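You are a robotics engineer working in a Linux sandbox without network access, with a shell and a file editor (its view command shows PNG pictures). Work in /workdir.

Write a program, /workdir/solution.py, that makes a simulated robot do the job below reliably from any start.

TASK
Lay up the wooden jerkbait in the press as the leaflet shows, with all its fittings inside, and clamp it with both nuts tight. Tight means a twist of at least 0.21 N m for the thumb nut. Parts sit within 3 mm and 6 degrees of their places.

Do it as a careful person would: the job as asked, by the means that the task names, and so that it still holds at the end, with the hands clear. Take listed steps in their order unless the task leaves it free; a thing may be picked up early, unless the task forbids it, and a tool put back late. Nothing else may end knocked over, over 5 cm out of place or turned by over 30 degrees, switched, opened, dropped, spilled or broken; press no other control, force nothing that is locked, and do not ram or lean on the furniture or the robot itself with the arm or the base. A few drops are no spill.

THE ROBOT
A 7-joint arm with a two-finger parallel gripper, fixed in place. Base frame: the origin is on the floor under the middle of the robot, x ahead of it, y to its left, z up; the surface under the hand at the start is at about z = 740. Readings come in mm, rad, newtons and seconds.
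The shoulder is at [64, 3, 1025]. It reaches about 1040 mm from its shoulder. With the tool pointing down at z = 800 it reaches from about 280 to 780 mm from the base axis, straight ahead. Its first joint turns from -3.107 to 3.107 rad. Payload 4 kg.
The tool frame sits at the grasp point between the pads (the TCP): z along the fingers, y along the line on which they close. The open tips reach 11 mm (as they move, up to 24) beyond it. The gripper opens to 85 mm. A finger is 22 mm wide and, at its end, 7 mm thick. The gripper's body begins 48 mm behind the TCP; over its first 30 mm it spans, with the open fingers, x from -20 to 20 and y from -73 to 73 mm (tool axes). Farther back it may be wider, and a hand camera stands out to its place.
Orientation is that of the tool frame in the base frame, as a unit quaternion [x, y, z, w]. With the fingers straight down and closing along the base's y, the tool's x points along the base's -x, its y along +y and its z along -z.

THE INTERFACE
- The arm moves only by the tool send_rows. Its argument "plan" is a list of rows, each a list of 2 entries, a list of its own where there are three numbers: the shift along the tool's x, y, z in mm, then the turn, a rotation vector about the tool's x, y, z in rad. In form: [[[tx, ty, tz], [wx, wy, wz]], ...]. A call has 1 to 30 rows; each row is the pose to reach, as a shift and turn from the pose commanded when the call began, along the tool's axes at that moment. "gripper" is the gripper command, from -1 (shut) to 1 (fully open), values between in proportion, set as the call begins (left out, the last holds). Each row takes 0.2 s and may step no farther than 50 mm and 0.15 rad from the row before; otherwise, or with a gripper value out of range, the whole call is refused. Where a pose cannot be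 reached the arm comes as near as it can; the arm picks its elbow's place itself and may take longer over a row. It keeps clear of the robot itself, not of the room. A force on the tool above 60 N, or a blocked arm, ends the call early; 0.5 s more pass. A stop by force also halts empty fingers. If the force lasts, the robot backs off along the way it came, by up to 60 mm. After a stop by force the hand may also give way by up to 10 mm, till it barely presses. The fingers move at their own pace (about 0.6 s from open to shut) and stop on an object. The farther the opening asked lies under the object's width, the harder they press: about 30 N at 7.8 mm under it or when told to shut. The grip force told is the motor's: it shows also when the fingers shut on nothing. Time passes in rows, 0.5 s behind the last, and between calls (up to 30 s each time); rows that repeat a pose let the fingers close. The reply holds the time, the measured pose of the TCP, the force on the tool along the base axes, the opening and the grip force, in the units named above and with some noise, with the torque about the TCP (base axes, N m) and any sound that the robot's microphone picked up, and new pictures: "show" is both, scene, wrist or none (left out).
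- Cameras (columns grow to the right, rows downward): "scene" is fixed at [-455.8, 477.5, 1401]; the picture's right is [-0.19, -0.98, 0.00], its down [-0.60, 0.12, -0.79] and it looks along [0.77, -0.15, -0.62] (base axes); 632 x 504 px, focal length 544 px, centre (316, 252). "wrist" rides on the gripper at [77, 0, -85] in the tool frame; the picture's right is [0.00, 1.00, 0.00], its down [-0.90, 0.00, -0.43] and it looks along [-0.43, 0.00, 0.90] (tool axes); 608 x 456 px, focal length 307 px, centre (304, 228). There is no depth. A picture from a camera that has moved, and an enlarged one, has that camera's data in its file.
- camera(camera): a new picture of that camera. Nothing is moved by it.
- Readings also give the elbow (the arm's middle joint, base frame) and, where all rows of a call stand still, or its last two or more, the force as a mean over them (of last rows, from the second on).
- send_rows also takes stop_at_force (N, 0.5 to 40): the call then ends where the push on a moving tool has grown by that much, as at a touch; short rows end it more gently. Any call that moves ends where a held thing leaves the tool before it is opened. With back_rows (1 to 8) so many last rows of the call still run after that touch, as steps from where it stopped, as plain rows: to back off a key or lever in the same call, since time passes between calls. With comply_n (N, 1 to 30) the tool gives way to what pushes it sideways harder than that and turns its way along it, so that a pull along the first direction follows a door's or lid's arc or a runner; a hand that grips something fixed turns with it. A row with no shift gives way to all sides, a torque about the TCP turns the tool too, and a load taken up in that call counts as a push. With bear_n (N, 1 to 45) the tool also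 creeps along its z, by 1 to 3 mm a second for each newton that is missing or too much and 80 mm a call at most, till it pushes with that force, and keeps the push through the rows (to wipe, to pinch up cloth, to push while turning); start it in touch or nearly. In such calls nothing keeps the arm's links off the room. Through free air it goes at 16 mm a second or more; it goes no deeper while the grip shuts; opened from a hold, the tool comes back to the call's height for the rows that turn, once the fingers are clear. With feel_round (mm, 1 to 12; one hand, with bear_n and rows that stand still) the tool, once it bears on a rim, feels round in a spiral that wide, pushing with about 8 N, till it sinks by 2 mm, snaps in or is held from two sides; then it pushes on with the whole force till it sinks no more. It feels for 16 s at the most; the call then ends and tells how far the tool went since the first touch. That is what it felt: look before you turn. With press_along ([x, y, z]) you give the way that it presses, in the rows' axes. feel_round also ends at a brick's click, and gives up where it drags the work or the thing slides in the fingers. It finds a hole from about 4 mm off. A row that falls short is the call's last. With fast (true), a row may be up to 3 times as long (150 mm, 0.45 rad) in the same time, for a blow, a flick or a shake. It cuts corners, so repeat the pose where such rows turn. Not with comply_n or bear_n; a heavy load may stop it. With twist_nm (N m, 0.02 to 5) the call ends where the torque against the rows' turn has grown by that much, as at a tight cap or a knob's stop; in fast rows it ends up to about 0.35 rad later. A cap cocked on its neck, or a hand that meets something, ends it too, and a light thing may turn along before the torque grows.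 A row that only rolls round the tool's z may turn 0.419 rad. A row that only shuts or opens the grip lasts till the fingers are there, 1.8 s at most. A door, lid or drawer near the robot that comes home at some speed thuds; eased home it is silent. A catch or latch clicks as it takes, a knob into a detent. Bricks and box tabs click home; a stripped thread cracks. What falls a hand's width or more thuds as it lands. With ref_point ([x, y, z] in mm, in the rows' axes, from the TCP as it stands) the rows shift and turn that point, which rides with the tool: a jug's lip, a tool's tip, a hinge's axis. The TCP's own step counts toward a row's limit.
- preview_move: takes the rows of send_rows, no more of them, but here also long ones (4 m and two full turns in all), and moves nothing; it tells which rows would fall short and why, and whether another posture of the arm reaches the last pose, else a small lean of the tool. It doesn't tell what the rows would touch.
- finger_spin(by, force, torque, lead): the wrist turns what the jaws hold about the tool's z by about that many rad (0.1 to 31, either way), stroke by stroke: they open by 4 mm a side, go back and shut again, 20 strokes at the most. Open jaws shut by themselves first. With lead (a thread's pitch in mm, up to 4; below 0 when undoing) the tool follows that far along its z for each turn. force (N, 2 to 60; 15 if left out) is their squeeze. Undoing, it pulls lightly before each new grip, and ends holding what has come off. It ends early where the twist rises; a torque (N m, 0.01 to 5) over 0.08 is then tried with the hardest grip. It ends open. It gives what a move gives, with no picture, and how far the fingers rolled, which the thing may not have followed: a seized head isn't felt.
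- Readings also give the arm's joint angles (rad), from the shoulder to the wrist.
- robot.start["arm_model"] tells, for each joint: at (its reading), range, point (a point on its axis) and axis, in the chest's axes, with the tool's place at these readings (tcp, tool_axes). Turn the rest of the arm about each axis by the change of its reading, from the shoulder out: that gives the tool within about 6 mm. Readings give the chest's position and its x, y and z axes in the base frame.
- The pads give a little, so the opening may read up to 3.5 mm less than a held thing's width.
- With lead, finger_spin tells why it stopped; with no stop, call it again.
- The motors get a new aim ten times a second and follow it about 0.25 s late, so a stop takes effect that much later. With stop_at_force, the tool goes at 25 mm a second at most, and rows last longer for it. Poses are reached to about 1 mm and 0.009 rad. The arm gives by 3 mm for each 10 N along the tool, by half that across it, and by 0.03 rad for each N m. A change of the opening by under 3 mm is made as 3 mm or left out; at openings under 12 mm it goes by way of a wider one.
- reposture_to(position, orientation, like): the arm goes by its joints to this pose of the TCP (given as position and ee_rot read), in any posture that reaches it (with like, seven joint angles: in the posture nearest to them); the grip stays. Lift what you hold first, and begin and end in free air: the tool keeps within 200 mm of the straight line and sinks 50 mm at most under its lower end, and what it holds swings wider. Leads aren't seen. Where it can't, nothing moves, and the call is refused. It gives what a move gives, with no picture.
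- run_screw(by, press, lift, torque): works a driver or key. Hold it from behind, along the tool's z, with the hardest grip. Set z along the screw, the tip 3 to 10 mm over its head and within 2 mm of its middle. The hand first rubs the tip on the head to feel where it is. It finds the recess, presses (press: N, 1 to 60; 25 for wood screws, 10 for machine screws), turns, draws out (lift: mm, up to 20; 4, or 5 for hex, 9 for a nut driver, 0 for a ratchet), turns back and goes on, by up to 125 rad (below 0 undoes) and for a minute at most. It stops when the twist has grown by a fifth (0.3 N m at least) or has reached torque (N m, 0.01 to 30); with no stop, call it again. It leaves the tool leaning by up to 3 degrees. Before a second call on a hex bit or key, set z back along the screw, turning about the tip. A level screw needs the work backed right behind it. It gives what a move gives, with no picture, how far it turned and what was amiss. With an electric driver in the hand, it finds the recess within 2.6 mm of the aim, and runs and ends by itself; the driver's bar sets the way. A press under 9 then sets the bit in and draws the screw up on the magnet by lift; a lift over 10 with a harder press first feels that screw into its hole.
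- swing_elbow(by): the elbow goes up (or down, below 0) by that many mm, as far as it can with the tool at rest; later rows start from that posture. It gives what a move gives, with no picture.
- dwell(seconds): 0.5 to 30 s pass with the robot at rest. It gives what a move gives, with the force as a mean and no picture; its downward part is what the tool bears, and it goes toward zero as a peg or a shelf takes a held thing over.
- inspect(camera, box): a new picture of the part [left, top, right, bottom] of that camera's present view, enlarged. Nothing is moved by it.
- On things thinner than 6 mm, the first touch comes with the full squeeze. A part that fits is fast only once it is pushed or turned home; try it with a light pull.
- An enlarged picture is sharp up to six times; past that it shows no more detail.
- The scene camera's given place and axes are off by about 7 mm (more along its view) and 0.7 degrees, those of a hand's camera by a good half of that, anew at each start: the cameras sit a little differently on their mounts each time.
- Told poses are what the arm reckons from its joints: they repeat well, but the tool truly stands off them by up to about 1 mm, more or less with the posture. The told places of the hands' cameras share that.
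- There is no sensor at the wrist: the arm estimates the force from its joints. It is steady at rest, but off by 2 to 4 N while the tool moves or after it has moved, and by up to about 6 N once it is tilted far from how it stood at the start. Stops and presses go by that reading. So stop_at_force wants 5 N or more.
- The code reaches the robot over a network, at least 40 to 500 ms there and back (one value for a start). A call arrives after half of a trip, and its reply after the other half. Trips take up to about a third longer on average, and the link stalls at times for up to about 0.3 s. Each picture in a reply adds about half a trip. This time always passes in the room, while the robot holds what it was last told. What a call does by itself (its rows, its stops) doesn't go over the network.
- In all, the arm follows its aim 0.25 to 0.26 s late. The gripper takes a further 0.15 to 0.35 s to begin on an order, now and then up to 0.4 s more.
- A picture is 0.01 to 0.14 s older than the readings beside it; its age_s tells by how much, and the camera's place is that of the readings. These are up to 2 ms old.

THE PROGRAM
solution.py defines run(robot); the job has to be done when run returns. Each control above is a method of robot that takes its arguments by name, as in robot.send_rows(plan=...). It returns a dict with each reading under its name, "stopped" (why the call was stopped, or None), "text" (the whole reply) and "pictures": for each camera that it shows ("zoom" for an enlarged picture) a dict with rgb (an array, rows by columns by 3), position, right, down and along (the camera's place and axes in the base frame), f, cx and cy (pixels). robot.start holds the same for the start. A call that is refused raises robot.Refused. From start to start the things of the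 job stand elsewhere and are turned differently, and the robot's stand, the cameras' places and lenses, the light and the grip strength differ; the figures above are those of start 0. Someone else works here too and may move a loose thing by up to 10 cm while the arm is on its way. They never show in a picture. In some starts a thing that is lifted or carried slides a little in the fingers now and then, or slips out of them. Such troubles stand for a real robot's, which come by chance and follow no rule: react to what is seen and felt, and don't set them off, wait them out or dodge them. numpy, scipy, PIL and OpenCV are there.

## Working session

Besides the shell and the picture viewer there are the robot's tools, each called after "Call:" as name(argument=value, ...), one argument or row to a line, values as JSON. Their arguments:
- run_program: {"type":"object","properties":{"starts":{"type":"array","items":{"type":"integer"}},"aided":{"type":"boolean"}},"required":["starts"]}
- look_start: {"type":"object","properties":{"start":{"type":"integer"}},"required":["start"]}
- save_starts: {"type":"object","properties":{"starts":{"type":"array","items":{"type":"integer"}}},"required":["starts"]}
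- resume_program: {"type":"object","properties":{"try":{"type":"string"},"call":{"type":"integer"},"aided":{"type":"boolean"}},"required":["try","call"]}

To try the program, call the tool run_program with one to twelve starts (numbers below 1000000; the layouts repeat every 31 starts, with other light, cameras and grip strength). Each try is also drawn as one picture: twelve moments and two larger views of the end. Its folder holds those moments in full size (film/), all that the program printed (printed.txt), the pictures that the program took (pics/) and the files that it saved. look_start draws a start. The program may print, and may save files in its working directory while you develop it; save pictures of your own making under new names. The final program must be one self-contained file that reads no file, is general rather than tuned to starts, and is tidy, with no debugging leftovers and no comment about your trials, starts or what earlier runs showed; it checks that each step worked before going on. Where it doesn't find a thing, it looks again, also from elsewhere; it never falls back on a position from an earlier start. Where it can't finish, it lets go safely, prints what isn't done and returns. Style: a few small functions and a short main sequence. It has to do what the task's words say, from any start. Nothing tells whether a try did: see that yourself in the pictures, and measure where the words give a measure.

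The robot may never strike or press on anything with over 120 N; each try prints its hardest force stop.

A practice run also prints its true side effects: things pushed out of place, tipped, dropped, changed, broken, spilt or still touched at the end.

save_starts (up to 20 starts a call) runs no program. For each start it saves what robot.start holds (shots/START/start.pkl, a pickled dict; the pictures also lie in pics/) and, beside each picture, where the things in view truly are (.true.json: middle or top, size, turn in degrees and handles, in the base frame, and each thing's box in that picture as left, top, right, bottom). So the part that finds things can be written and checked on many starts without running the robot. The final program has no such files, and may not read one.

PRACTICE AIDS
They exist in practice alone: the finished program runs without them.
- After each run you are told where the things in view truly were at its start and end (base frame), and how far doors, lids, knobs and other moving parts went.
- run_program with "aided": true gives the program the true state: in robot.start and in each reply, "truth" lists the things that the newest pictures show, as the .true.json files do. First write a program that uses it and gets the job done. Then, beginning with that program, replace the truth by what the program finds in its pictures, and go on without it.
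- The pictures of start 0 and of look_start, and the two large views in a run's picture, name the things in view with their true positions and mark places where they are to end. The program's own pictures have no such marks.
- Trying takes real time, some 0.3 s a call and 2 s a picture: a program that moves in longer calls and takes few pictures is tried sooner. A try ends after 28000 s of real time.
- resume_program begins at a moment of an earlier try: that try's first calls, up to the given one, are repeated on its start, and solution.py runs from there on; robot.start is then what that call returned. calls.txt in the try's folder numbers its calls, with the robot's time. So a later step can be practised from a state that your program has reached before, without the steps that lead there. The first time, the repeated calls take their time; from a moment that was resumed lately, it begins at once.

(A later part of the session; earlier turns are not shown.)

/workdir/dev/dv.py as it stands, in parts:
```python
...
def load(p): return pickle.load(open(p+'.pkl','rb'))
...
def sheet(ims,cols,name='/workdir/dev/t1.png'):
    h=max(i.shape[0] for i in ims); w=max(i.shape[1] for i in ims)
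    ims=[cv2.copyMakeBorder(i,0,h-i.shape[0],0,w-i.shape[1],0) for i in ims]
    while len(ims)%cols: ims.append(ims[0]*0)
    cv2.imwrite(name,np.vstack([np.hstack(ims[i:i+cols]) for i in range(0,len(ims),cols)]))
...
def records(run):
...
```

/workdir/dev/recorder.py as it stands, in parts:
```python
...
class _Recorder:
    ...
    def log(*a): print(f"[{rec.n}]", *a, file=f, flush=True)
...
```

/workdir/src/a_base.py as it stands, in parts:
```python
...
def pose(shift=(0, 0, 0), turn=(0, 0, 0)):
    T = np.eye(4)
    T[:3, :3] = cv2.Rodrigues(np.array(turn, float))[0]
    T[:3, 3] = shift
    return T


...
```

Call:
run_program(
  starts=[36,40,50,58,35,51,49,44],
  aided=true,
)

```text
start 36: the program ran to its end; ended at 169 s after 118 calls; force stops 0; side effects: none; picture: runs/017_start36/film.png
truly, at the start (base frame, mm): glue press middle [475.0, 323.0, 777.0], turned -124.0 degrees; grooved lure half middle [193.0, 453.0, 757.0], turned -59.0 degrees; wire harness middle [325.0, 531.0, 762.0], turned -59.0 degrees; large lead weight middle [729.0, 138.0, 759.0], turned -85.0 degrees; medium lead weight middle [547.0, 161.0, 759.0], turned -112.0 degrees; small lead weight middle [646.0, 137.0, 759.0], turned -155.0 degrees; red rattle middle [689.0, 135.0, 759.0], turned 93.0 degrees; beech dowel middle [663.0, 225.0, 753.0], turned -8.0 degrees; beech dowel middle [587.0, 179.0, 753.0], turned 166.0 degrees; plain lure half middle [262.0, 494.0, 757.0], turned -59.0 degrees; clamp bar middle [712.0, 36.0, 763.0], turned 44.0 degrees; thumb nut middle [638.0, 186.0, 757.0], turned -46.0 degrees; thumb nut middle [690.0, 77.0, 757.0], turned -34.0 degrees; jerkbait board middle [266.0, 496.0, 750.0], turned -59.0 degrees
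truly, at the end (base frame, mm): glue press middle [475.0, 323.0, 777.0], turned -124.0 degrees; grooved lure half middle [475.0, 324.0, 763.0], turned -124.0 degrees; wire harness middle [463.0, 334.0, 771.0], turned -126.0 degrees; large lead weight middle [729.0, 138.0, 759.0], turned -85.0 degrees; medium lead weight middle [547.0, 161.0, 759.0], turned -112.0 degrees; small lead weight middle [646.0, 137.0, 759.0], turned -155.0 degrees; red rattle middle [689.0, 135.0, 759.0], turned 93.0 degrees; beech dowel middle [663.0, 225.0, 753.0], turned -8.0 degrees; beech dowel middle [587.0, 179.0, 753.0], turned 166.0 degrees; plain lure half middle [262.0, 494.0, 757.0], turned -59.0 degrees; clamp bar middle [712.0, 36.0, 763.0], turned 44.0 degrees; thumb nut middle [638.0, 186.0, 757.0], turned -46.0 degrees; thumb nut middle [690.0, 77.0, 757.0], turned -34.0 degrees; jerkbait board middle [266.0, 496.0, 750.0], turned -59.0 degrees; jerkbait leaflet middle [664.0, 560.0, 873.0], turned -51.0 degrees; weights board middle [650.0, 101.0, 747.0], turned -46.0 degrees
Stopped: I can't get at the wire harness. Not done: wire harness, medium weight, large weight, small weight, rattle, head dowel, tail dowel, plain half, clamp bar, head nut, tail nut.
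calls 118 cpu 33

start 40: the program ran to its end; ended at 1194 s after 619 calls; force stops 0; side effects: none; picture: runs/017_start40/film.png
truly, at the start (base frame, mm): glue press middle [412.0, 478.0, 777.0], turned 21.0 degrees; grooved lure half middle [150.0, 645.0, 757.0], turned -30.0 degrees; wire harness middle [226.0, 778.0, 762.0], turned -30.0 degrees; large lead weight middle [703.0, 274.0, 759.0], turned 103.0 degrees; medium lead weight middle [642.0, 243.0, 761.0], turned -52.0 degrees; small lead weight middle [649.0, 338.0, 759.0], turned -44.0 degrees; red rattle middle [573.0, 367.0, 759.0], turned -83.0 degrees; beech dowel middle [517.0, 292.0, 761.0], turned -48.0 degrees; beech dowel middle [597.0, 344.0, 759.0], turned 76.0 degrees; plain lure half middle [190.0, 715.0, 757.0], turned -30.0 degrees; clamp bar middle [697.0, 219.0, 763.0], turned 42.0 degrees; thumb nut middle [484.0, 320.0, 753.0], turned -149.0 degrees; thumb nut middle [622.0, 419.0, 757.0], turned -74.0 degrees; jerkbait board middle [192.0, 719.0, 750.0], turned -30.0 degrees
truly, at the end (base frame, mm): glue press middle [411.0, 477.0, 777.0], turned 21.0 degrees; grooved lure half middle [410.0, 478.0, 763.0], turned 21.0 degrees; wire harness middle [417.0, 462.0, 770.0], turned 21.0 degrees; plain lure half middle [410.0, 478.0, 780.0], turned 21.0 degrees; clamp bar middle [412.0, 477.0, 797.0], turned 21.0 degrees; thumb nut middle [537.0, 526.0, 813.0], turned 165.0 degrees; thumb nut middle [285.0, 428.0, 813.0], turned -158.0 degrees; jerkbait board middle [192.0, 719.0, 750.0], turned -30.0 degrees
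The jerkbait is laid up and both nuts are tight.
calls 619 cpu 47

start 50: the program ran to its end; ended at 333 s after 278 calls; force stops 0; side effects: none; picture: runs/017_start50/film.png
truly, at the start (base frame, mm): glue press middle [381.0, 325.0, 777.0], turned 146.0 degrees; grooved lure half middle [81.0, 479.0, 757.0], turned -47.0 degrees; wire harness middle [193.0, 582.0, 762.0], turned -47.0 degrees; large lead weight middle [492.0, 133.0, 759.0], turned 57.0 degrees; medium lead weight middle [639.0, 197.0, 759.0], turned 175.0 degrees; small lead weight middle [615.0, 124.0, 759.0], turned -62.0 degrees; red rattle middle [570.0, 186.0, 759.0], turned -105.0 degrees; beech dowel middle [739.0, 116.0, 759.0], turned -39.0 degrees; beech dowel middle [572.0, -17.0, 758.0], turned -82.0 degrees; plain lure half middle [139.0, 533.0, 757.0], turned -47.0 degrees; clamp bar middle [680.0, 23.0, 763.0], turned 40.0 degrees; thumb nut middle [601.0, 226.0, 757.0], turned -6.0 degrees; thumb nut middle [683.0, 155.0, 757.0], turned 41.0 degrees; weights board middle [622.0, 92.0, 747.0], turned -50.0 degrees
truly, at the end (base frame, mm): glue press middle [381.0, 325.0, 777.0], turned 146.0 degrees; grooved lure half middle [381.0, 325.0, 763.0], turned 146.0 degrees; wire harness middle [390.0, 339.0, 770.0], turned 146.0 degrees; large lead weight middle [399.0, 330.0, 774.0], turned 83.0 degrees; medium lead weight middle [427.0, 310.0, 774.0], turned -99.0 degrees; small lead weight middle [378.0, 343.0, 774.0], turned -80.0 degrees; red rattle middle [381.0, 310.0, 774.0], turned -109.0 degrees; beech dowel middle [418.0, 287.0, 774.0], turned 48.0 degrees; beech dowel middle [572.0, -17.0, 758.0], turned -82.0 degrees; plain lure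 half middle [139.0, 533.0, 757.0], turned -47.0 degrees; clamp bar middle [680.0, 23.0, 763.0], turned 40.0 degrees; thumb nut middle [601.0, 226.0, 757.0], turned -6.0 degrees; weights board middle [622.0, 92.0, 747.0], turned -50.0 degrees
Stopped: I can't get at the tail dowel. Not done: tail dowel, plain half, clamp bar, head nut, tail nut.
calls 278 cpu 39

start 58: the program ran to its end; ended at 996 s after 617 calls; force stops 0; side effects: none; picture: runs/017_start58/film.png
truly, at the start (base frame, mm): glue press middle [356.0, 419.0, 777.0], turned -147.0 degrees; grooved lure half middle [115.0, 549.0, 757.0], turned -44.0 degrees; wire harness middle [220.0, 660.0, 762.0], turned -44.0 degrees; large lead weight middle [537.0, 198.0, 747.0], turned -133.0 degrees; medium lead weight middle [665.0, 126.0, 759.0], turned -92.0 degrees; small lead weight middle [642.0, 162.0, 759.0], turned 107.0 degrees; red rattle middle [727.0, 177.0, 759.0], turned -154.0 degrees; beech dowel middle [593.0, 229.0, 759.0], turned 10.0 degrees; beech dowel middle [701.0, 159.0, 759.0], turned -10.0 degrees; plain lure half middle [170.0, 607.0, 757.0], turned -44.0 degrees; clamp bar middle [722.0, 68.0, 763.0], turned 51.0 degrees; thumb nut middle [629.0, 207.0, 757.0], turned -39.0 degrees; thumb nut middle [659.0, 245.0, 757.0], turned 172.0 degrees; jerkbait board middle [174.0, 611.0, 750.0], turned -44.0 degrees
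truly, at the end (base frame, mm): glue press middle [356.0, 419.0, 777.0], turned -147.0 degrees; grooved lure half middle [356.0, 419.0, 763.0], turned -146.0 degrees; wire harness middle [347.0, 433.0, 770.0], turned -147.0 degrees; plain lure half middle [356.0, 419.0, 780.0], turned -146.0 degrees; clamp bar middle [356.0, 419.0, 797.0], turned 34.0 degrees; thumb nut middle [469.0, 493.0, 813.0], turned -65.0 degrees; thumb nut middle [243.0, 345.0, 813.0], turned -177.0 degrees; jerkbait board middle [174.0, 611.0, 750.0], turned -44.0 degrees; jerkbait leaflet middle [699.0, 523.0, 873.0], turned -53.0 degrees
The jerkbait is laid up and both nuts are tight.
calls 617 cpu 44

start 35: the program ran to its end; ended at 992 s after 627 calls; force stops 0; side effects: none; picture: runs/017_start35/film.png
truly, at the start (base frame, mm): glue press middle [339.0, 594.0, 777.0], turned -113.0 degrees; grooved lure half middle [90.0, 709.0, 757.0], turned -41.0 degrees; wire harness middle [190.0, 824.0, 762.0], turned -41.0 degrees; large lead weight middle [599.0, 362.0, 759.0], turned 164.0 degrees; medium lead weight middle [639.0, 281.0, 759.0], turned 149.0 degrees; small lead weight middle [582.0, 319.0, 759.0], turned -48.0 degrees; red rattle middle [615.0, 249.0, 761.0], turned -45.0 degrees; beech dowel middle [613.0, 338.0, 759.0], turned -155.0 degrees; beech dowel middle [520.0, 358.0, 759.0], turned 41.0 degrees; plain lure half middle [143.0, 769.0, 757.0], turned -41.0 degrees; clamp bar middle [672.0, 228.0, 763.0], turned 45.0 degrees; thumb nut middle [618.0, 431.0, 757.0], turned -55.0 degrees; thumb nut middle [651.0, 320.0, 757.0], turned -45.0 degrees
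truly, at the end (base frame, mm): glue press middle [339.0, 594.0, 777.0], turned -113.0 degrees; grooved lure half middle [341.0, 593.0, 763.0], turned -113.0 degrees; wire harness middle [324.0, 600.0, 770.0], turned -113.0 degrees; plain lure half middle [341.0, 593.0, 780.0], turned -113.0 degrees; clamp bar middle [340.0, 594.0, 797.0], turned 67.0 degrees; thumb nut middle [392.0, 718.0, 813.0], turned -48.0 degrees; thumb nut middle [287.0, 469.0, 813.0], turned -31.0 degrees
The jerkbait is laid up and both nuts are tight.
calls 627 cpu 43

start 51: the program ran to its end; ended at 1130 s after 619 calls; force stops 0; side effects: none; picture: runs/017_start51/film.png
truly, at the start (base frame, mm): glue press middle [378.0, 530.0, 777.0], turned 131.0 degrees; grooved lure half middle [97.0, 722.0, 757.0], turned -35.0 degrees; wire harness middle [185.0, 847.0, 762.0], turned -35.0 degrees; large lead weight middle [663.0, 291.0, 759.0], turned 31.0 degrees; medium lead weight middle [688.0, 312.0, 759.0], turned 88.0 degrees; small lead weight middle [562.0, 326.0, 759.0], turned 39.0 degrees; red rattle middle [624.0, 243.0, 761.0], turned -39.0 degrees; beech dowel middle [666.0, 334.0, 759.0], turned 94.0 degrees; beech dowel middle [632.0, 365.0, 759.0], turned 12.0 degrees; plain lure half middle [143.0, 787.0, 757.0], turned -35.0 degrees; clamp bar middle [683.0, 228.0, 763.0], turned 51.0 degrees; thumb nut middle [573.0, 399.0, 757.0], turned -121.0 degrees; thumb nut middle [618.0, 314.0, 757.0], turned -15.0 degrees; weights board middle [613.0, 285.0, 747.0], turned -39.0 degrees
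truly, at the end (base frame, mm): glue press middle [378.0, 530.0, 777.0], turned 131.0 degrees; grooved lure half middle [378.0, 530.0, 763.0], turned 131.0 degrees; wire harness middle [391.0, 542.0, 770.0], turned 131.0 degrees; plain lure half middle [377.0, 529.0, 780.0], turned 131.0 degrees; clamp bar middle [379.0, 530.0, 797.0], turned 131.0 degrees; thumb nut middle [466.0, 428.0, 813.0], turned -141.0 degrees; thumb nut middle [289.0, 631.0, 813.0], turned 12.0 degrees; weights board middle [613.0, 285.0, 747.0], turned -39.0 degrees
The jerkbait is laid up and both nuts are tight.
calls 619 cpu 48

start 49: the program ran to its end; ended at 1205 s after 623 calls; force stops 0; side effects: none; picture: runs/017_start49/film.png
truly, at the start (base frame, mm): glue press middle [415.0, 364.0, 777.0], turned -147.0 degrees; grooved lure half middle [184.0, 478.0, 757.0], turned -26.0 degrees; wire harness middle [250.0, 615.0, 762.0], turned -26.0 degrees; large lead weight middle [600.0, 70.0, 759.0], turned -109.0 degrees; medium lead weight middle [583.0, 205.0, 759.0], turned -39.0 degrees; small lead weight middle [652.0, 198.0, 759.0], turned -5.0 degrees; red rattle middle [616.0, 216.0, 759.0], turned -145.0 degrees; beech dowel middle [631.0, 88.0, 759.0], turned -125.0 degrees; beech dowel middle [534.0, 250.0, 759.0], turned -23.0 degrees; plain lure half middle [219.0, 550.0, 757.0], turned -26.0 degrees; clamp bar middle [747.0, 168.0, 760.0], turned 125.0 degrees; thumb nut middle [665.0, 155.0, 757.0], turned 159.0 degrees; thumb nut middle [614.0, 315.0, 757.0], turned -46.0 degrees; weights board middle [595.0, 178.0, 747.0], turned -49.0 degrees
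truly, at the end (base frame, mm): glue press middle [416.0, 364.0, 777.0], turned -147.0 degrees; grooved lure half middle [415.0, 365.0, 763.0], turned -147.0 degrees; wire harness middle [405.0, 380.0, 770.0], turned -147.0 degrees; plain lure half middle [415.0, 364.0, 780.0], turned -147.0 degrees; clamp bar middle [415.0, 364.0, 797.0], turned -147.0 degrees; thumb nut middle [302.0, 291.0, 813.0], turned 173.0 degrees; thumb nut middle [529.0, 437.0, 813.0], turned -65.0 degrees; weights board middle [595.0, 178.0, 747.0], turned -49.0 degrees; jerkbait board middle [221.0, 554.0, 750.0], turned -26.0 degrees; jerkbait leaflet middle [649.0, 571.0, 873.0], turned -47.0 degrees
The jerkbait is laid up and both nuts are tight.
calls 623 cpu 45

start 44: the program ran to its end; ended at 992 s after 598 calls; force stops 0; side effects: none; picture: runs/017_start44/film.png
truly, at the start (base frame, mm): glue press middle [423.0, 289.0, 777.0], turned -136.0 degrees; grooved lure half middle [182.0, 427.0, 757.0], turned -21.0 degrees; wire harness middle [238.0, 569.0, 762.0], turned -21.0 degrees; large lead weight middle [593.0, 219.0, 759.0], turned 166.0 degrees; medium lead weight middle [597.0, 135.0, 759.0], turned 99.0 degrees; small lead weight middle [701.0, 155.0, 759.0], turned 72.0 degrees; red rattle middle [558.0, 175.0, 759.0], turned 77.0 degrees; beech dowel middle [513.0, 137.0, 759.0], turned 21.0 degrees; beech dowel middle [670.0, 63.0, 759.0], turned 114.0 degrees; plain lure half middle [211.0, 502.0, 757.0], turned -21.0 degrees; clamp bar middle [694.0, 30.0, 763.0], turned 47.0 degrees; thumb nut middle [641.0, 94.0, 757.0], turned -61.0 degrees; thumb nut middle [708.0, 109.0, 757.0], turned -33.0 degrees; jerkbait board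 middle [213.0, 506.0, 750.0], turned -21.0 degrees
truly, at the end (base frame, mm): glue press middle [422.0, 289.0, 777.0], turned -136.0 degrees; grooved lure half middle [423.0, 290.0, 763.0], turned -136.0 degrees; wire harness middle [412.0, 302.0, 770.0], turned -136.0 degrees; plain lure half middle [423.0, 290.0, 780.0], turned -136.0 degrees; clamp bar middle [423.0, 290.0, 797.0], turned 44.0 degrees; thumb nut middle [519.0, 383.0, 813.0], turned -14.0 degrees; thumb nut middle [325.0, 195.0, 813.0], turned -56.0 degrees; jerkbait board middle [213.0, 506.0, 750.0], turned -21.0 degrees; weights board middle [628.0, 91.0, 747.0], turned -43.0 degrees; jerkbait leaflet middle [621.0, 574.0, 873.0], turned -52.0 degrees
The jerkbait is laid up and both nuts are tight.
calls 598 cpu 45
```

```bash
cd /workdir && cat > dev/summ.sh <<'E'
#!/bin/bash
for d in /workdir/runs/$1_*; do echo "== $(basename $d): $(grep CHECK $d/log.txt | sed -E 's/.*CHECK [a-z ]+ ([0-9.]+) .*/\1/' | tr '\n' ' ')"; grep "TROUBLE\|\] find\|Error" $d/log.txt | cut -c1-130 | sed -E 's/^\[[0-9]+\] (TROUBLE I can.t get at)/\1/' | uniq; done
E
chmod +x dev/summ.sh; dev/summ.sh 017; sed -n '/pick wire/,$p' runs/017_start36/log.txt | cut -c1-200 | head -24;  tail -22 runs/017_start50/log.txt | cut -c1-200 | head -14; grep found runs/017_start50/log.txt
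```

```text
== 017_start35: 0.8 0.99 0.29 0.48 0.23 0.29 0.41 0.36 0.56 2.76 2.1 0.52 0.66 
[341] TROUBLE the clamp bar does not sit in its place
== 017_start36: 1.19 5.83 
[109] TROUBLE the wire harness does not sit in its place
TROUBLE I can't get at the wire harness
== 017_start40: 1.19 1.43 0.33 0.44 0.13 0.53 0.14 0.34 0.68 1.34 0.75 0.85 
[196] find rattle [615.37 292.39 760.06]
== 017_start44: 0.81 0.98 0.33 0.07 0.33 0.43 0.34 0.12 0.31 0.9 0.66 0.75 
[349] TROUBLE the head nut is not where I expected it
[351] find head nut [641.2   94.06 749.61]
== 017_start49: 1.02 0.85 0.51 0.14 0.49 0.59 0.15 0.51 0.71 0.9 0.73 0.56 
[347] TROUBLE the clamp bar won't go in
[418] TROUBLE the arm fell short
== 017_start50: 0.97 1.15 0.39 0.48 0.21 0.45 0.44 
[254] find tail dowel [601.86 100.33 759.15]
TROUBLE I can't get at the tail dowel
== 017_start51: 1.13 0.96 0.62 0.41 0.48 0.53 0.41 0.49 1.5 1.0 0.48 0.9 
[81] find wire harness [383.58 528.36 740.  ]
[149] TROUBLE the medium weight is not where I expected it
[151] find medium weight [687.64 312.54 759.36]
== 017_start58: 0.89 1.19 0.15 0.34 0.24 0.07 0.19 0.23 0.8 1.04 0.97 0.84 
[65] TROUBLE stopped in row 16: the held thing left the tool; the commanded pose is now the measured one
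[66] find grooved half [315.7 469.7 869.2]
[178] TROUBLE the fingers don't get down beside the large weight
[80] pick wire harness [  1.09 607.95 781.88   1.02   0.01   0.01] grasp [ 2.   -0.   20.35] 0.0 [ 1.02  0.46  0.26  1.96 -0.17  0.45  0.01]
[85]   confirm wire harness 0.61 shift [-0.71 -0.29  1.11] at [340.19 539.87 762.64] tilt 0.001
[88]   confirm wire harness 0.61 shift [ 0.   0.  -0.1] at [340.19 539.87 762.54] tilt 0.0
[90]   feel None short -0.18 [0.5, -0.3, 2.1]
[91]   width 2.1 22.9
[93] place wire harness [  0.66 526.44 795.36   0.32   0.     0.  ]
[97]   host grooved half 0.82 shift [-0.1   0.13 -0.29] at [477.45 323.88 772.91] tilt 0.001
[98]   in hand 0.62 0.62 moved [-0.19 -0.17  0.12] [ 20.76 -26.04   0.97]
[101]   in hand 0.56 0.56 moved [ 0.22 -0.15  0.17] [ -3.48 -22.82  -5.26]
[101]   host grooved half 0.8 shift [-0.08  0.04  0.  ] at [477.37 323.92 772.91] tilt 0.001
[103]   feel None short 0.49 [-1.0, -0.7, 2.4]
[109]   host grooved half 0.84 shift [-1.28  0.84 -0.24] at [476.09 324.77 772.67] tilt 0.001
[109]   confirm wire harness 0.59 shift [-0.47 -0.05 -4.49] at [477.48 323.81 773.29] tilt 0.079
[109] CHECK wire harness 5.83 [0.01 1.7  2.62]
[109] TROUBLE the wire harness does not sit in its place
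[110] TROUBLE I can't get at the wire harness
[111] TROUBLE I can't get at the wire harness
[112] TROUBLE I can't get at the wire harness
[113] TROUBLE I can't get at the wire harness
[114] TROUBLE I can't get at the wire harness
[115] TROUBLE I can't get at the wire harness
[116] TROUBLE I can't get at the wire harness
[233]   confirm head dowel 0.81 shift [-0.01 -0.02  0.05] at [738.06 115.22 758.78] tilt 0.0
[235]   feel None short -0.1 [-0.1, 0.0, 1.7]
[236]   width 7.9 29.5
[238] place head dowel [  0.67 457.81 807.16   0.05  -0.     0.  ]
[242]   host grooved half 0.74 shift [ 0.08  0.31 -0.93] at [381.21 324.51 772.32] tilt 0.0
[243]   in hand 0.52 0.52 moved [-0.11  0.1  -0.25] [-0.41 -2.44 -0.  ]
[246]   in hand 0.44 0.44 moved [-0.04  0.05  0.17] [-0.41  1.56 -0.  ]
[246]   host grooved half 0.75 shift [ 0.03 -0.01  0.06] at [381.24 324.5  772.37] tilt 0.0
[248]   feel None short 0.57 [1.6, 0.2, 1.5]
[254]   host grooved half 0.61 shift [-0.61 -0.24  1.24] at [380.63 324.26 773.61] tilt 0.0
[254]   confirm head dowel 0.71 shift [-0.38  0.03  1.28] at [417.51 285.86 775.74] tilt 0.0
[254] CHECK head dowel 0.44 [ 0.04 -0.41  0.13]
[254] find tail dowel [601.86 100.33 759.15]
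[269] found tail dowel 0.47 [468.72 265.49 761.42] 0.1
[36] found grooved half 0.87 [ 81.4  477.86 765.87] 0.01
[36] found clamp bar 0.81 [679.17  22.22 754.57] 0.01
[36] found plain half 0.68 [140.35 531.96 749.5 ] 0.01
[36] found wire harness 0.68 [206.28 592.63 761.06] 0.01
[36] found press 0.66 [380.74 323.71 772.23] 0.0
[51] found head dowel 0.7 [738.39 115.29 758.48] 0.0
[51] found rattle 0.66 [569.52 185.33 758.33] 0.01
[51] found head nut 0.65 [600.3  225.18 749.5 ] 0.03
[51] found medium weight 0.63 [638.08 196.97 759.06] 0.01
[51] found small weight 0.62 [613.93 123.   760.35] 0.01
[51] found large weight 0.62 [491.08 132.31 758.24] 0.01
[51] found tail nut 0.59 [683.5  154.91 748.64] 0.05
[269] found tail dowel 0.47 [468.72 265.49 761.42] 0.1
```

```bash
cd /workdir && for d in runs/017_*; do echo $d; grep "in hand\|\] place" $d/log.txt | python3 -c "
import sys,re
n=''
for l in sys.stdin:
    if 'place' in l: n=l.split('place ')[1].split(' [')[0]; continue
    v=[float(x) for x in re.findall(r'-?\d+\.?\d*',l)]
    if max(map(abs,v[3:6]))>0.8 or max(map(abs,v[6:9]))>40 or v[1]!=v[2]: print('  ',n,l.strip()[:120])
"; done
```

```text
runs/017_start35
   wire harness [98]   in hand 0.46 0.61 moved [ 0.16  0.09 -0.02] [-339.22    3.06    5.42]
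   plain half [301]   in hand 0.68 0.68 moved [-0.17  0.05  1.52] [-1.93  1.39  1.09]
runs/017_start36
runs/017_start40
   wire harness [98]   in hand 0.57 0.57 moved [0.72 0.03 0.03] [333.1    3.23   0.87]
   head dowel [273]   in hand 0.63 0.63 moved [-0.18 -0.02 -0.85] [-0.67  5.44 -0.01]
   plain half [331]   in hand 0.65 0.65 moved [-0.06 -0.03  1.  ] [-0.14 -8.53 -1.83]
runs/017_start44
   wire harness [101]   in hand 0.55 0.55 moved [ 0.15 -0.36  0.24] [ 21.43 -43.52  -3.54]
   clamp bar [330]   in hand 0.59 0.59 moved [-0.03 -0.06  1.18] [-0.3   5.6  -1.91]
runs/017_start49
   grooved half [69]   in hand 0.8 0.8 moved [-2.09 -0.18  1.76] [-1.43  5.64  5.3 ]
   wire harness [98]   in hand 0.61 0.61 moved [-0.04 -0.08  0.18] [ -3.04 -45.62  -1.56]
   wire harness [101]   in hand 0.55 0.55 moved [0.51 0.01 0.14] [ 45.3  -35.58   0.86]
   large weight [156]   in hand 0.71 0.71 moved [-0.16  0.    0.88] [ 0.07  1.82 -0.  ]
   clamp bar [333]   in hand 0.77 0.77 moved [ 0.61  0.13 -0.89] [  0.27 -35.64   0.53]
   clamp bar [345]   in hand 0.83 0.83 moved [-3.09  0.04  3.53] [ -0.15 -75.86   0.25]
   clamp bar [373]   in hand 0.81 0.81 moved [-0.63  0.06  0.92] [-2.57  0.5   4.24]
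   clamp bar [376]   in hand 0.78 0.78 moved [ 0.69  0.09 -1.  ] [ -0.41 -31.82   1.35]
runs/017_start50
   grooved half [72]   in hand 0.82 0.82 moved [-3.27  0.04  2.84] [-0.12  0.45  0.68]
runs/017_start51
   grooved half [70]   in hand 0.75 0.75 moved [-5.15 -0.2   3.57] [-1.82  3.27  0.04]
   wire harness [130]   in hand 0.39 0.56 moved [0.14 0.01 3.07] [-366.22   -3.68    1.78]
   wire harness [133]   in hand 0.63 0.63 moved [ 0.01  0.11 -0.84] [-39.66  14.93   2.82]
   plain half [359]   in hand 0.65 0.65 moved [0.06 0.06 0.85] [-1.08  6.9  -0.85]
   clamp bar [388]   in hand 0.58 0.58 moved [ 0.28 -0.08  1.17] [-0.22  3.19 -0.5 ]
runs/017_start58
   head nut [403]   in hand 0.49 0.49 moved [ 0.26 -0.06  1.05] [-0.31 -6.24 -0.01]
```

```bash
cd /workdir/dev && cat >> dv.py <<'E'
def track(run,name,first,last,rel=True):
    f=open(f'/workdir/runs/{run}/rec.pkl','rb'); pickle.load(f); i=0; prev=None
    while i<last:
        try: n,k,r=pickle.load(f)
        except EOFError: break
        i+=1
        if i>=first and isinstance(r,dict) and 'position' in r:
            T=pose(r['position'],Rotation.from_quat(r['ee_rot']).as_rotvec())
            d=[(t['centre'],t['yaw'],t['tilt'],t['foot_top_z']) for t in r.get('truth') or [] if name in t['name']]
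            print(i,T[:3,3],'w',r['grip_width'],'F',r['force'],(r['stopped'] or '')[:45],d if d!=prev else '"'); prev=d
def shots(run,calls,cols=3,size=(608,456)):
    s,R=records(run); ims=[]
    for c in calls:
        r=R[c-1][2]
        if isinstance(r,dict) and r['pictures']:
            im=cv2.resize(cv2.imread(list(r['pictures'].values())[0]['file']),size); cv2.putText(im,str(c),(5,25),0,1,(0,255,0),2); ims.append(im)
    sheet(ims,cols)
E
python3 -c "
from dv import *
track('017_start36','harness',99,106); track('017_start36','grooved',103,103)
track('017_start35','harness',89,106)
shots('017_start36',[98,101,107,109],2)
"
```

```text
99 [475.7 322.3 820.3] w 2.1 F [0.0, -1.3, -0.3]  [([463.0, 334.0, 800.0], -124.0, 2, [795.0, 804.0])]
100 [476.  322.8 802.8] w 2.1 F [-2.2, -0.9, 0.8]  [([463.0, 334.0, 782.0], -124.0, 2, [778.0, 786.0])]
102 [476.4 321.3 798.2] w 2.1 F [-1.0, -0.7, 2.2]  [([463.0, 333.0, 778.0], -124.0, 3, [771.0, 784.0])]
103 [476.3 321.3 798.1] w 2.1 F [-1.0, -0.7, 2.4]  "
104 [476.4 321.6 797.3] w 12.9 F [-0.8, 0.0, 2.0]  [([463.0, 334.0, 771.0], -126.0, 6, [768.0, 775.0])]
105 [472.7 318.8 872.9] w 12.9 F [-0.4, 0.3, 0.4]  "
106 [480.5 243.8 871.3] w 12.9 F [-0.7, -0.5, -1.3]  "
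103 [476.3 321.3 798.1] w 2.1 F [-1.0, -0.7, 2.4]  [([477.0, 324.0, 763.0], -124.0, 0, [755.0, 772.0])]
89 [227.4 790.2 805.5] w 14.0 F [-1.4, -0.5, 0.2]  [([190.0, 824.0, 762.0], -41.0, 0, [761.0, 763.0])]
90 [234.3 798.  780.1] w 14.0 F [-0.4, 0.6, -1.2]  "
91 [234.3 798.  780.5] w 2.3 F [-0.1, 0.6, -0.8]  "
92 [233.9 798.3 794.8] w 2.1 F [0.4, -0.8, -0.3]  [([190.0, 825.0, 771.0], -41.0, 19, [763.0, 780.0])]
93 [215.3 776.5 854.9] w 2.1 F [-1.8, -0.3, -1.2]  [([172.0, 803.0, 831.0], -41.0, 19, [823.0, 840.0])]
94 [255.3 557.6 869.4] w 2.1 F [0.4, -0.4, 0.3]  [([259.0, 611.0, 851.0], -113.0, 3, [848.0, 854.0])]
96 [374.7 507.1 870.3] w 2.1 F [0.0, -1.2, -0.9]  [([378.0, 560.0, 851.0], -113.0, 3, [849.0, 854.0])]
99 [327.2 543.9 818.6] w 2.1 F [-1.4, -2.6, -1.3]  [([326.0, 600.0, 806.0], -113.0, 22, [796.0, 816.0])]
100 [327.4 544.1 800.8] w 2.1 F [0.0, -0.9, 0.8]  [([326.0, 600.0, 788.0], -113.0, 22, [778.0, 798.0])]
102 [327.2 544.5 796.4] w 2.1 F [0.1, -1.4, 2.1]  [([326.0, 600.0, 784.0], -113.0, 22, [774.0, 793.0])]
103 [327.  544.3 797.5] w 2.1 F [0.9, -0.2, 1.0]  [([326.0, 600.0, 785.0], -113.0, 21, [776.0, 794.0])]
104 [326.6 544.5 798.5] w 12.7 F [-1.0, -0.6, 1.6]  [([324.0, 600.0, 770.0], -113.0, 0, [769.0, 771.0])]
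105 [349.8 534.6 871.7] w 12.7 F [-1.7, -1.3, -1.3]  "
106 [378.5 523.2 870.6] w 12.7 F [-1.9, 0.3, -0.5]  "
```

View /workdir/dev/t1.png

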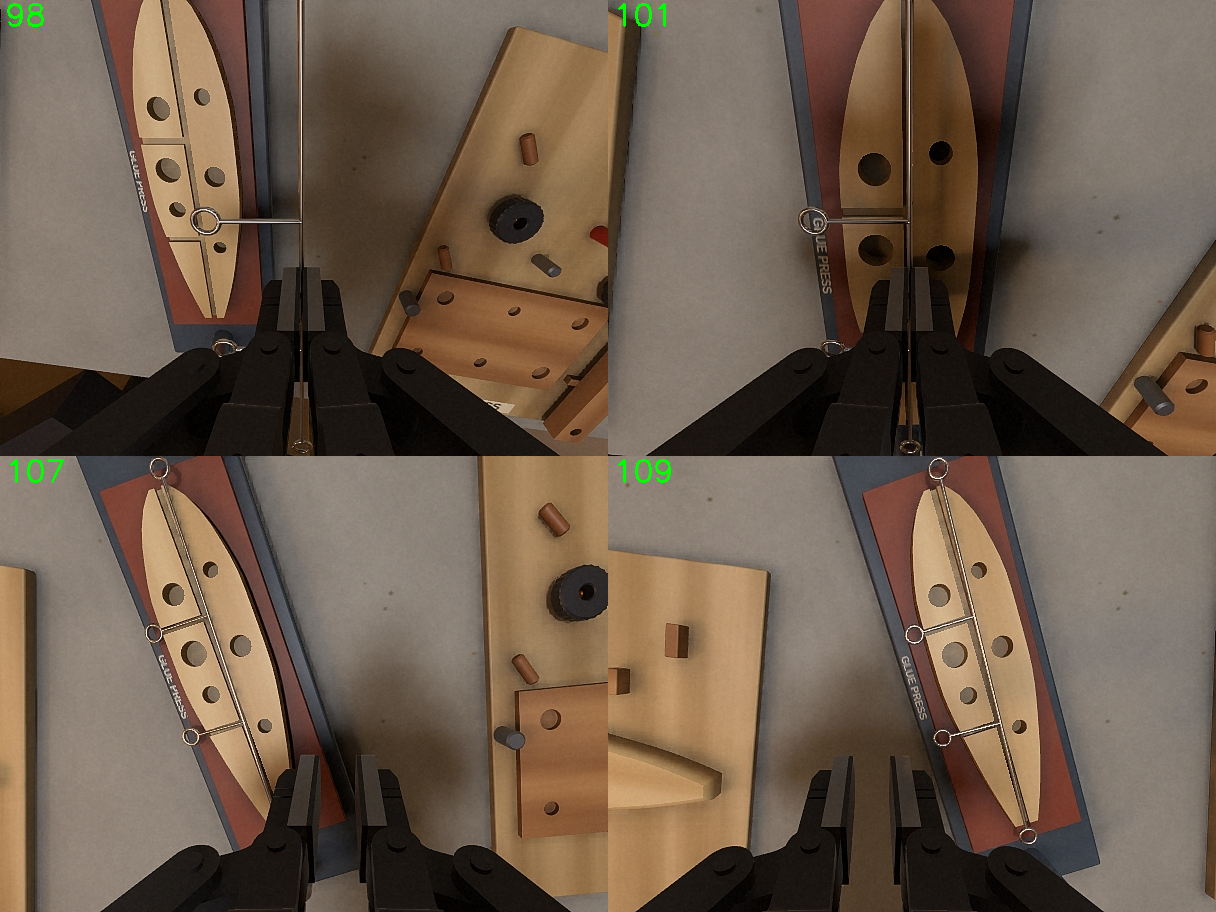

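```bash
cd /workdir && wc -l src/*.py && cat src/a_base.py src/b_shapes.py
```

```text
   88 src/a_base.py
   99 src/b_shapes.py
  209 src/c_vision.py
  171 src/d_arm.py
  239 src/e_parts.py
  394 src/f_job.py
   12 src/z_main.py
 1212 total
"""Lay up the wooden jerkbait in its press and clamp it with both thumb nuts.

Every part is found by fitting a model of its edges to pictures from the wrist
camera. Poses are 4 x 4 matrices; lengths are in mm, angles in rad.
"""
import contextlib
import itertools

import cv2
import numpy as np
from numpy.linalg import inv, norm
from scipy import fft
from scipy.interpolate import PchipInterpolator
from scipy.spatial.transform import Rotation

TABLE = 740.0
SHOULDER = np.array([60.0, 0.0, 1025.0])
UP = np.array([0.0, 0.0, 1.0])


class Trouble(Exception):
    """A step did not work out."""


# ---------------------------------------------------------------- geometry

def pose(shift=(0, 0, 0), turn=(0, 0, 0)):
    T = np.eye(4)
    T[:3, :3] = cv2.Rodrigues(np.array(turn, float))[0]
    T[:3, 3] = shift
    return T


def at(x=0.0, y=0.0, z=0.0, yaw=0.0):
    return pose((x, y, z), (0, 0, yaw))


def pitched(angle):
    return pose(turn=(0, angle, 0))


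def rolled(angle):
    return pose(turn=(angle, 0, 0))


def turn_of(T):
    return Rotation.from_matrix(T[:3, :3]).as_rotvec()


def apply(T, points):
    return np.asarray(points, float) @ T[:3, :3].T + T[:3, 3]


def unit(v):
    return v / np.maximum(norm(v, axis=-1, keepdims=True), 1e-9)


def wrap(angle):
    return (angle + np.pi) % (2 * np.pi) - np.pi


def azimuth(p):
    return np.arctan2(p[1] - SHOULDER[1], p[0] - SHOULDER[0])


def radius(p):
    return norm(p[:2] - SHOULDER[:2])


def tilt(T):
    return np.arccos(np.clip(abs(T[2, 2]), 0, 1))


DOWN = rolled(np.pi)


def to_polar(T):
    """A tool pose as azimuth, radius, height, heading against the azimuth, and lean."""
    q = Rotation.from_matrix((T @ DOWN)[:3, :3]).as_quat()
    heading, p = 2 * np.arctan2(q[2], q[3]), T[:3, 3]
    lean = turn_of(at(yaw=-azimuth(p)) @ T @ DOWN @ at(yaw=-heading) @ at(yaw=azimuth(p)))
    return np.array([azimuth(p), radius(p), p[2], wrap(heading - azimuth(p)), lean[0], lean[1]])


def from_polar(az, r, z, heading=0.0, lean_x=0.0, lean_y=0.0):
    return at(*SHOULDER[:2], 0, az) @ pose((r, 0, z), (lean_x, lean_y, 0)) @ at(yaw=heading) @ DOWN


# ---------------------------------------------------------------- the parts' shapes
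# Edges are rows of: point, direction, the normals of the two faces that meet
# there, and whether it is a crease (else it shows only as a silhouette).

def edge_rows(start, end, normal_a, normal_b, crease):
    columns = np.broadcast_arrays((start + end) / 2, unit(end - start), normal_a, normal_b)
    return np.column_stack([*columns, np.full(len(start), float(crease))])


def polygon(corners, step=5.0, closed=True):
    corners = np.array(corners, float)
    pairs = zip(corners, np.roll(corners, -1, 0) if closed else corners[1:])
    points = [np.linspace(a, b, max(1, round(norm(b - a) / step)), endpoint=False) for a, b in pairs]
    return np.vstack(points + [corners[:1] if closed else corners[-1:]])


def circle(r, x=0.0, y=0.0, count=24):
    angles = np.linspace(0, 2 * np.pi, count + 1)
    return (x, y) + r / np.cos(np.pi / count) ** 0.8 * np.c_[np.cos(angles), np.sin(angles)]


def rectangle(length, width, step=6.0):
    return polygon(np.array([(-1, -1), (1, -1), (1, 1), (-1, 1)]) * (length / 2, width / 2), step)


def fish(xs, widths, grow=0.0):
    """A lure outline, head towards -x."""
    x = np.linspace(xs[0], xs[-1], 41)
    w = PchipInterpolator(xs, widths)(x) + grow
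    x[[0, -1]] += (-grow, grow)
    return np.vstack([np.c_[x, -w], [(x[-1], 0)], np.c_[x, w][::-1], [(x[0], 0), (x[0], -w[0])]])


def raised(outline, z):
    return np.c_[outline, np.full(len(outline), float(z))]


def marks(outline, z, facing=UP):
    """A line on a flat face."""
    ring = raised(outline, z)
    return edge_rows(ring[:-1], ring[1:], facing, facing, True)


def loft(*levels, upright=0, skip=()):
    """The edges of a convex body through (outline, z) levels, from the bottom up."""
    rings = [raised(*level) for level in levels]
    bands = [unit(np.cross(np.diff(a, axis=0), b[1:] + b[:-1] - a[1:] - a[:-1])) for a, b in zip(rings, rings[1:])]
    faces = [-UP] + bands + [UP]
    rows = [edge_rows(ring[:-1], ring[1:], faces[i], faces[i + 1], True)
            for i, ring in enumerate(rings) if i not in skip]
    for a, b, band in zip(rings, rings[1:], bands):
        if upright and b[0, 2] - a[0, 2] > 3:
            cuts = [a[:-1] + (b - a)[:-1] * t for t in np.linspace(0.05, 0.95, upright + 1)]
            rows += [edge_rows(c, d, np.roll(band, 1, 0), band, False) for c, d in zip(cuts, cuts[1:])]
    return np.vstack(rows)


def rod(*levels, x=0.0, y=0.0, **options):
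    return loft(*[(circle(r, x, y), z) for r, z in levels], **options)


def peg_edges(r):
    return rod((r - 1.2, -10), (r, -8.8), (r, 8.8), (r - 1.2, 10), upright=10)


LURE_X = [-100, -91, -82, -72, -60, -45, -20, 0, 10, 20, 30, 60, 75, 90, 100]
LURE_W = [4.6, 12.2, 16.9, 20.4, 23.4, 26, 26.9, 26.75, 26.3, 25.2, 23.6, 18, 14.3, 10, 6.9]
FLANK_X = [-96, -88, -82, -72, -60, -45, -20, 0, 10, 20, 30, 60, 75, 90, 96]
FLANK_W = [3.4, 9.5, 12.6, 16.3, 19.3, 21.9, 22.6, 22.7, 22.3, 21.2, 19.6, 13.9, 10.2, 5.9, 4.1]
OUTLINE, FLANK = fish(LURE_X, LURE_W), fish(FLANK_X, FLANK_W)
HOLES = [(-46, -12.5, 6.2), (-12, -13.5, 7.4), (13, -12.5, 5.1), (-8, 13.5, 6.2), (-52, 12, 4.3), (40, 11, 4.3)]
DROPS = [(-29, -26.5), (34, -23)]
STUDS = (-135.0, 135.0)

PLATE_EDGES = np.vstack([marks(rectangle(310, 90, 10), -17), marks(rectangle(230, 72), -11)]
                        + [rod((4, 33), (4, 40), (3, 41), x=x, upright=6, skip=[0, 1]) for x in STUDS])
FRAME_EDGES = np.vstack([PLATE_EDGES] + [rod((8, -17), (8, 17), x=x, upright=6, skip=[0]) for x in STUDS])
PRESS_EDGES = np.vstack([FRAME_EDGES, marks(fish(LURE_X, LURE_W, 0.8), -11)])
GROOVED_EDGES = np.vstack(
    [marks(OUTLINE, 0)] + [marks(circle(r, x, y), 0) for x, y, r in HOLES]
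    + [marks(polygon([(-97, y), (97, y)], 8, False), 0) for y in (-2, 2)]
    + [marks(polygon([(x + dx, -3), (x + dx, y)], 5, False), 0) for x, y in DROPS for dx in (-2, 2)])
PLAIN_EDGES = np.vstack(
    [loft((OUTLINE, 0), (OUTLINE, 11), (FLANK, 17)), marks(circle(5, -75, 3.4), 17), marks(circle(1.8, -75, 3.4, 12), 17)])
EYELET_EDGES = np.vstack([marks(circle(r, x, y, 12), 0.8) for r in (3.6, 5.6)
                          for x, y in [(-107.6, 0), (107.6, 0)] + [(x, -34.6) for x, _ in DROPS]])
HARNESS_EDGES = np.vstack(
    [EYELET_EDGES] + [marks(polygon([(-102, side), (102, side)], 5, False), 0.8) for side in (-1, 1)]
    + [marks(polygon([(x + side, -2), (x + side, -29)], 4, False), 0.8) for x, _ in DROPS for side in (-1, 1)])
BAR_EDGES = np.vstack(
    [loft((rectangle(300, 28), 0), (rectangle(300, 28), 16))] + [marks(circle(5.25, x), 16) for x in STUDS])
NUT_EDGES = np.vstack(
    [rod((15.3, 5), (15.3, 15.7), (14, 17), upright=4), marks(circle(5.1), 17), marks(circle(8.5), 0, -UP)])
LEAFLET_FOOT = marks(polygon([(-210, 0), (210, 0)], 6, False), 0)
LEAFLET_EDGES = np.vstack([LEAFLET_FOOT] + [edge_rows(side[:-1], side[1:], UP, UP, True) for side in
                                            [np.linspace((x, 0, 0), (x, 141, 265), 40) for x in (-210, 210)]])
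LEAFLET_SHEET = np.vstack([np.linspace((x, 0, 0), (x, 141, 265), 20) for x in range(-210, 211, 15)])
```

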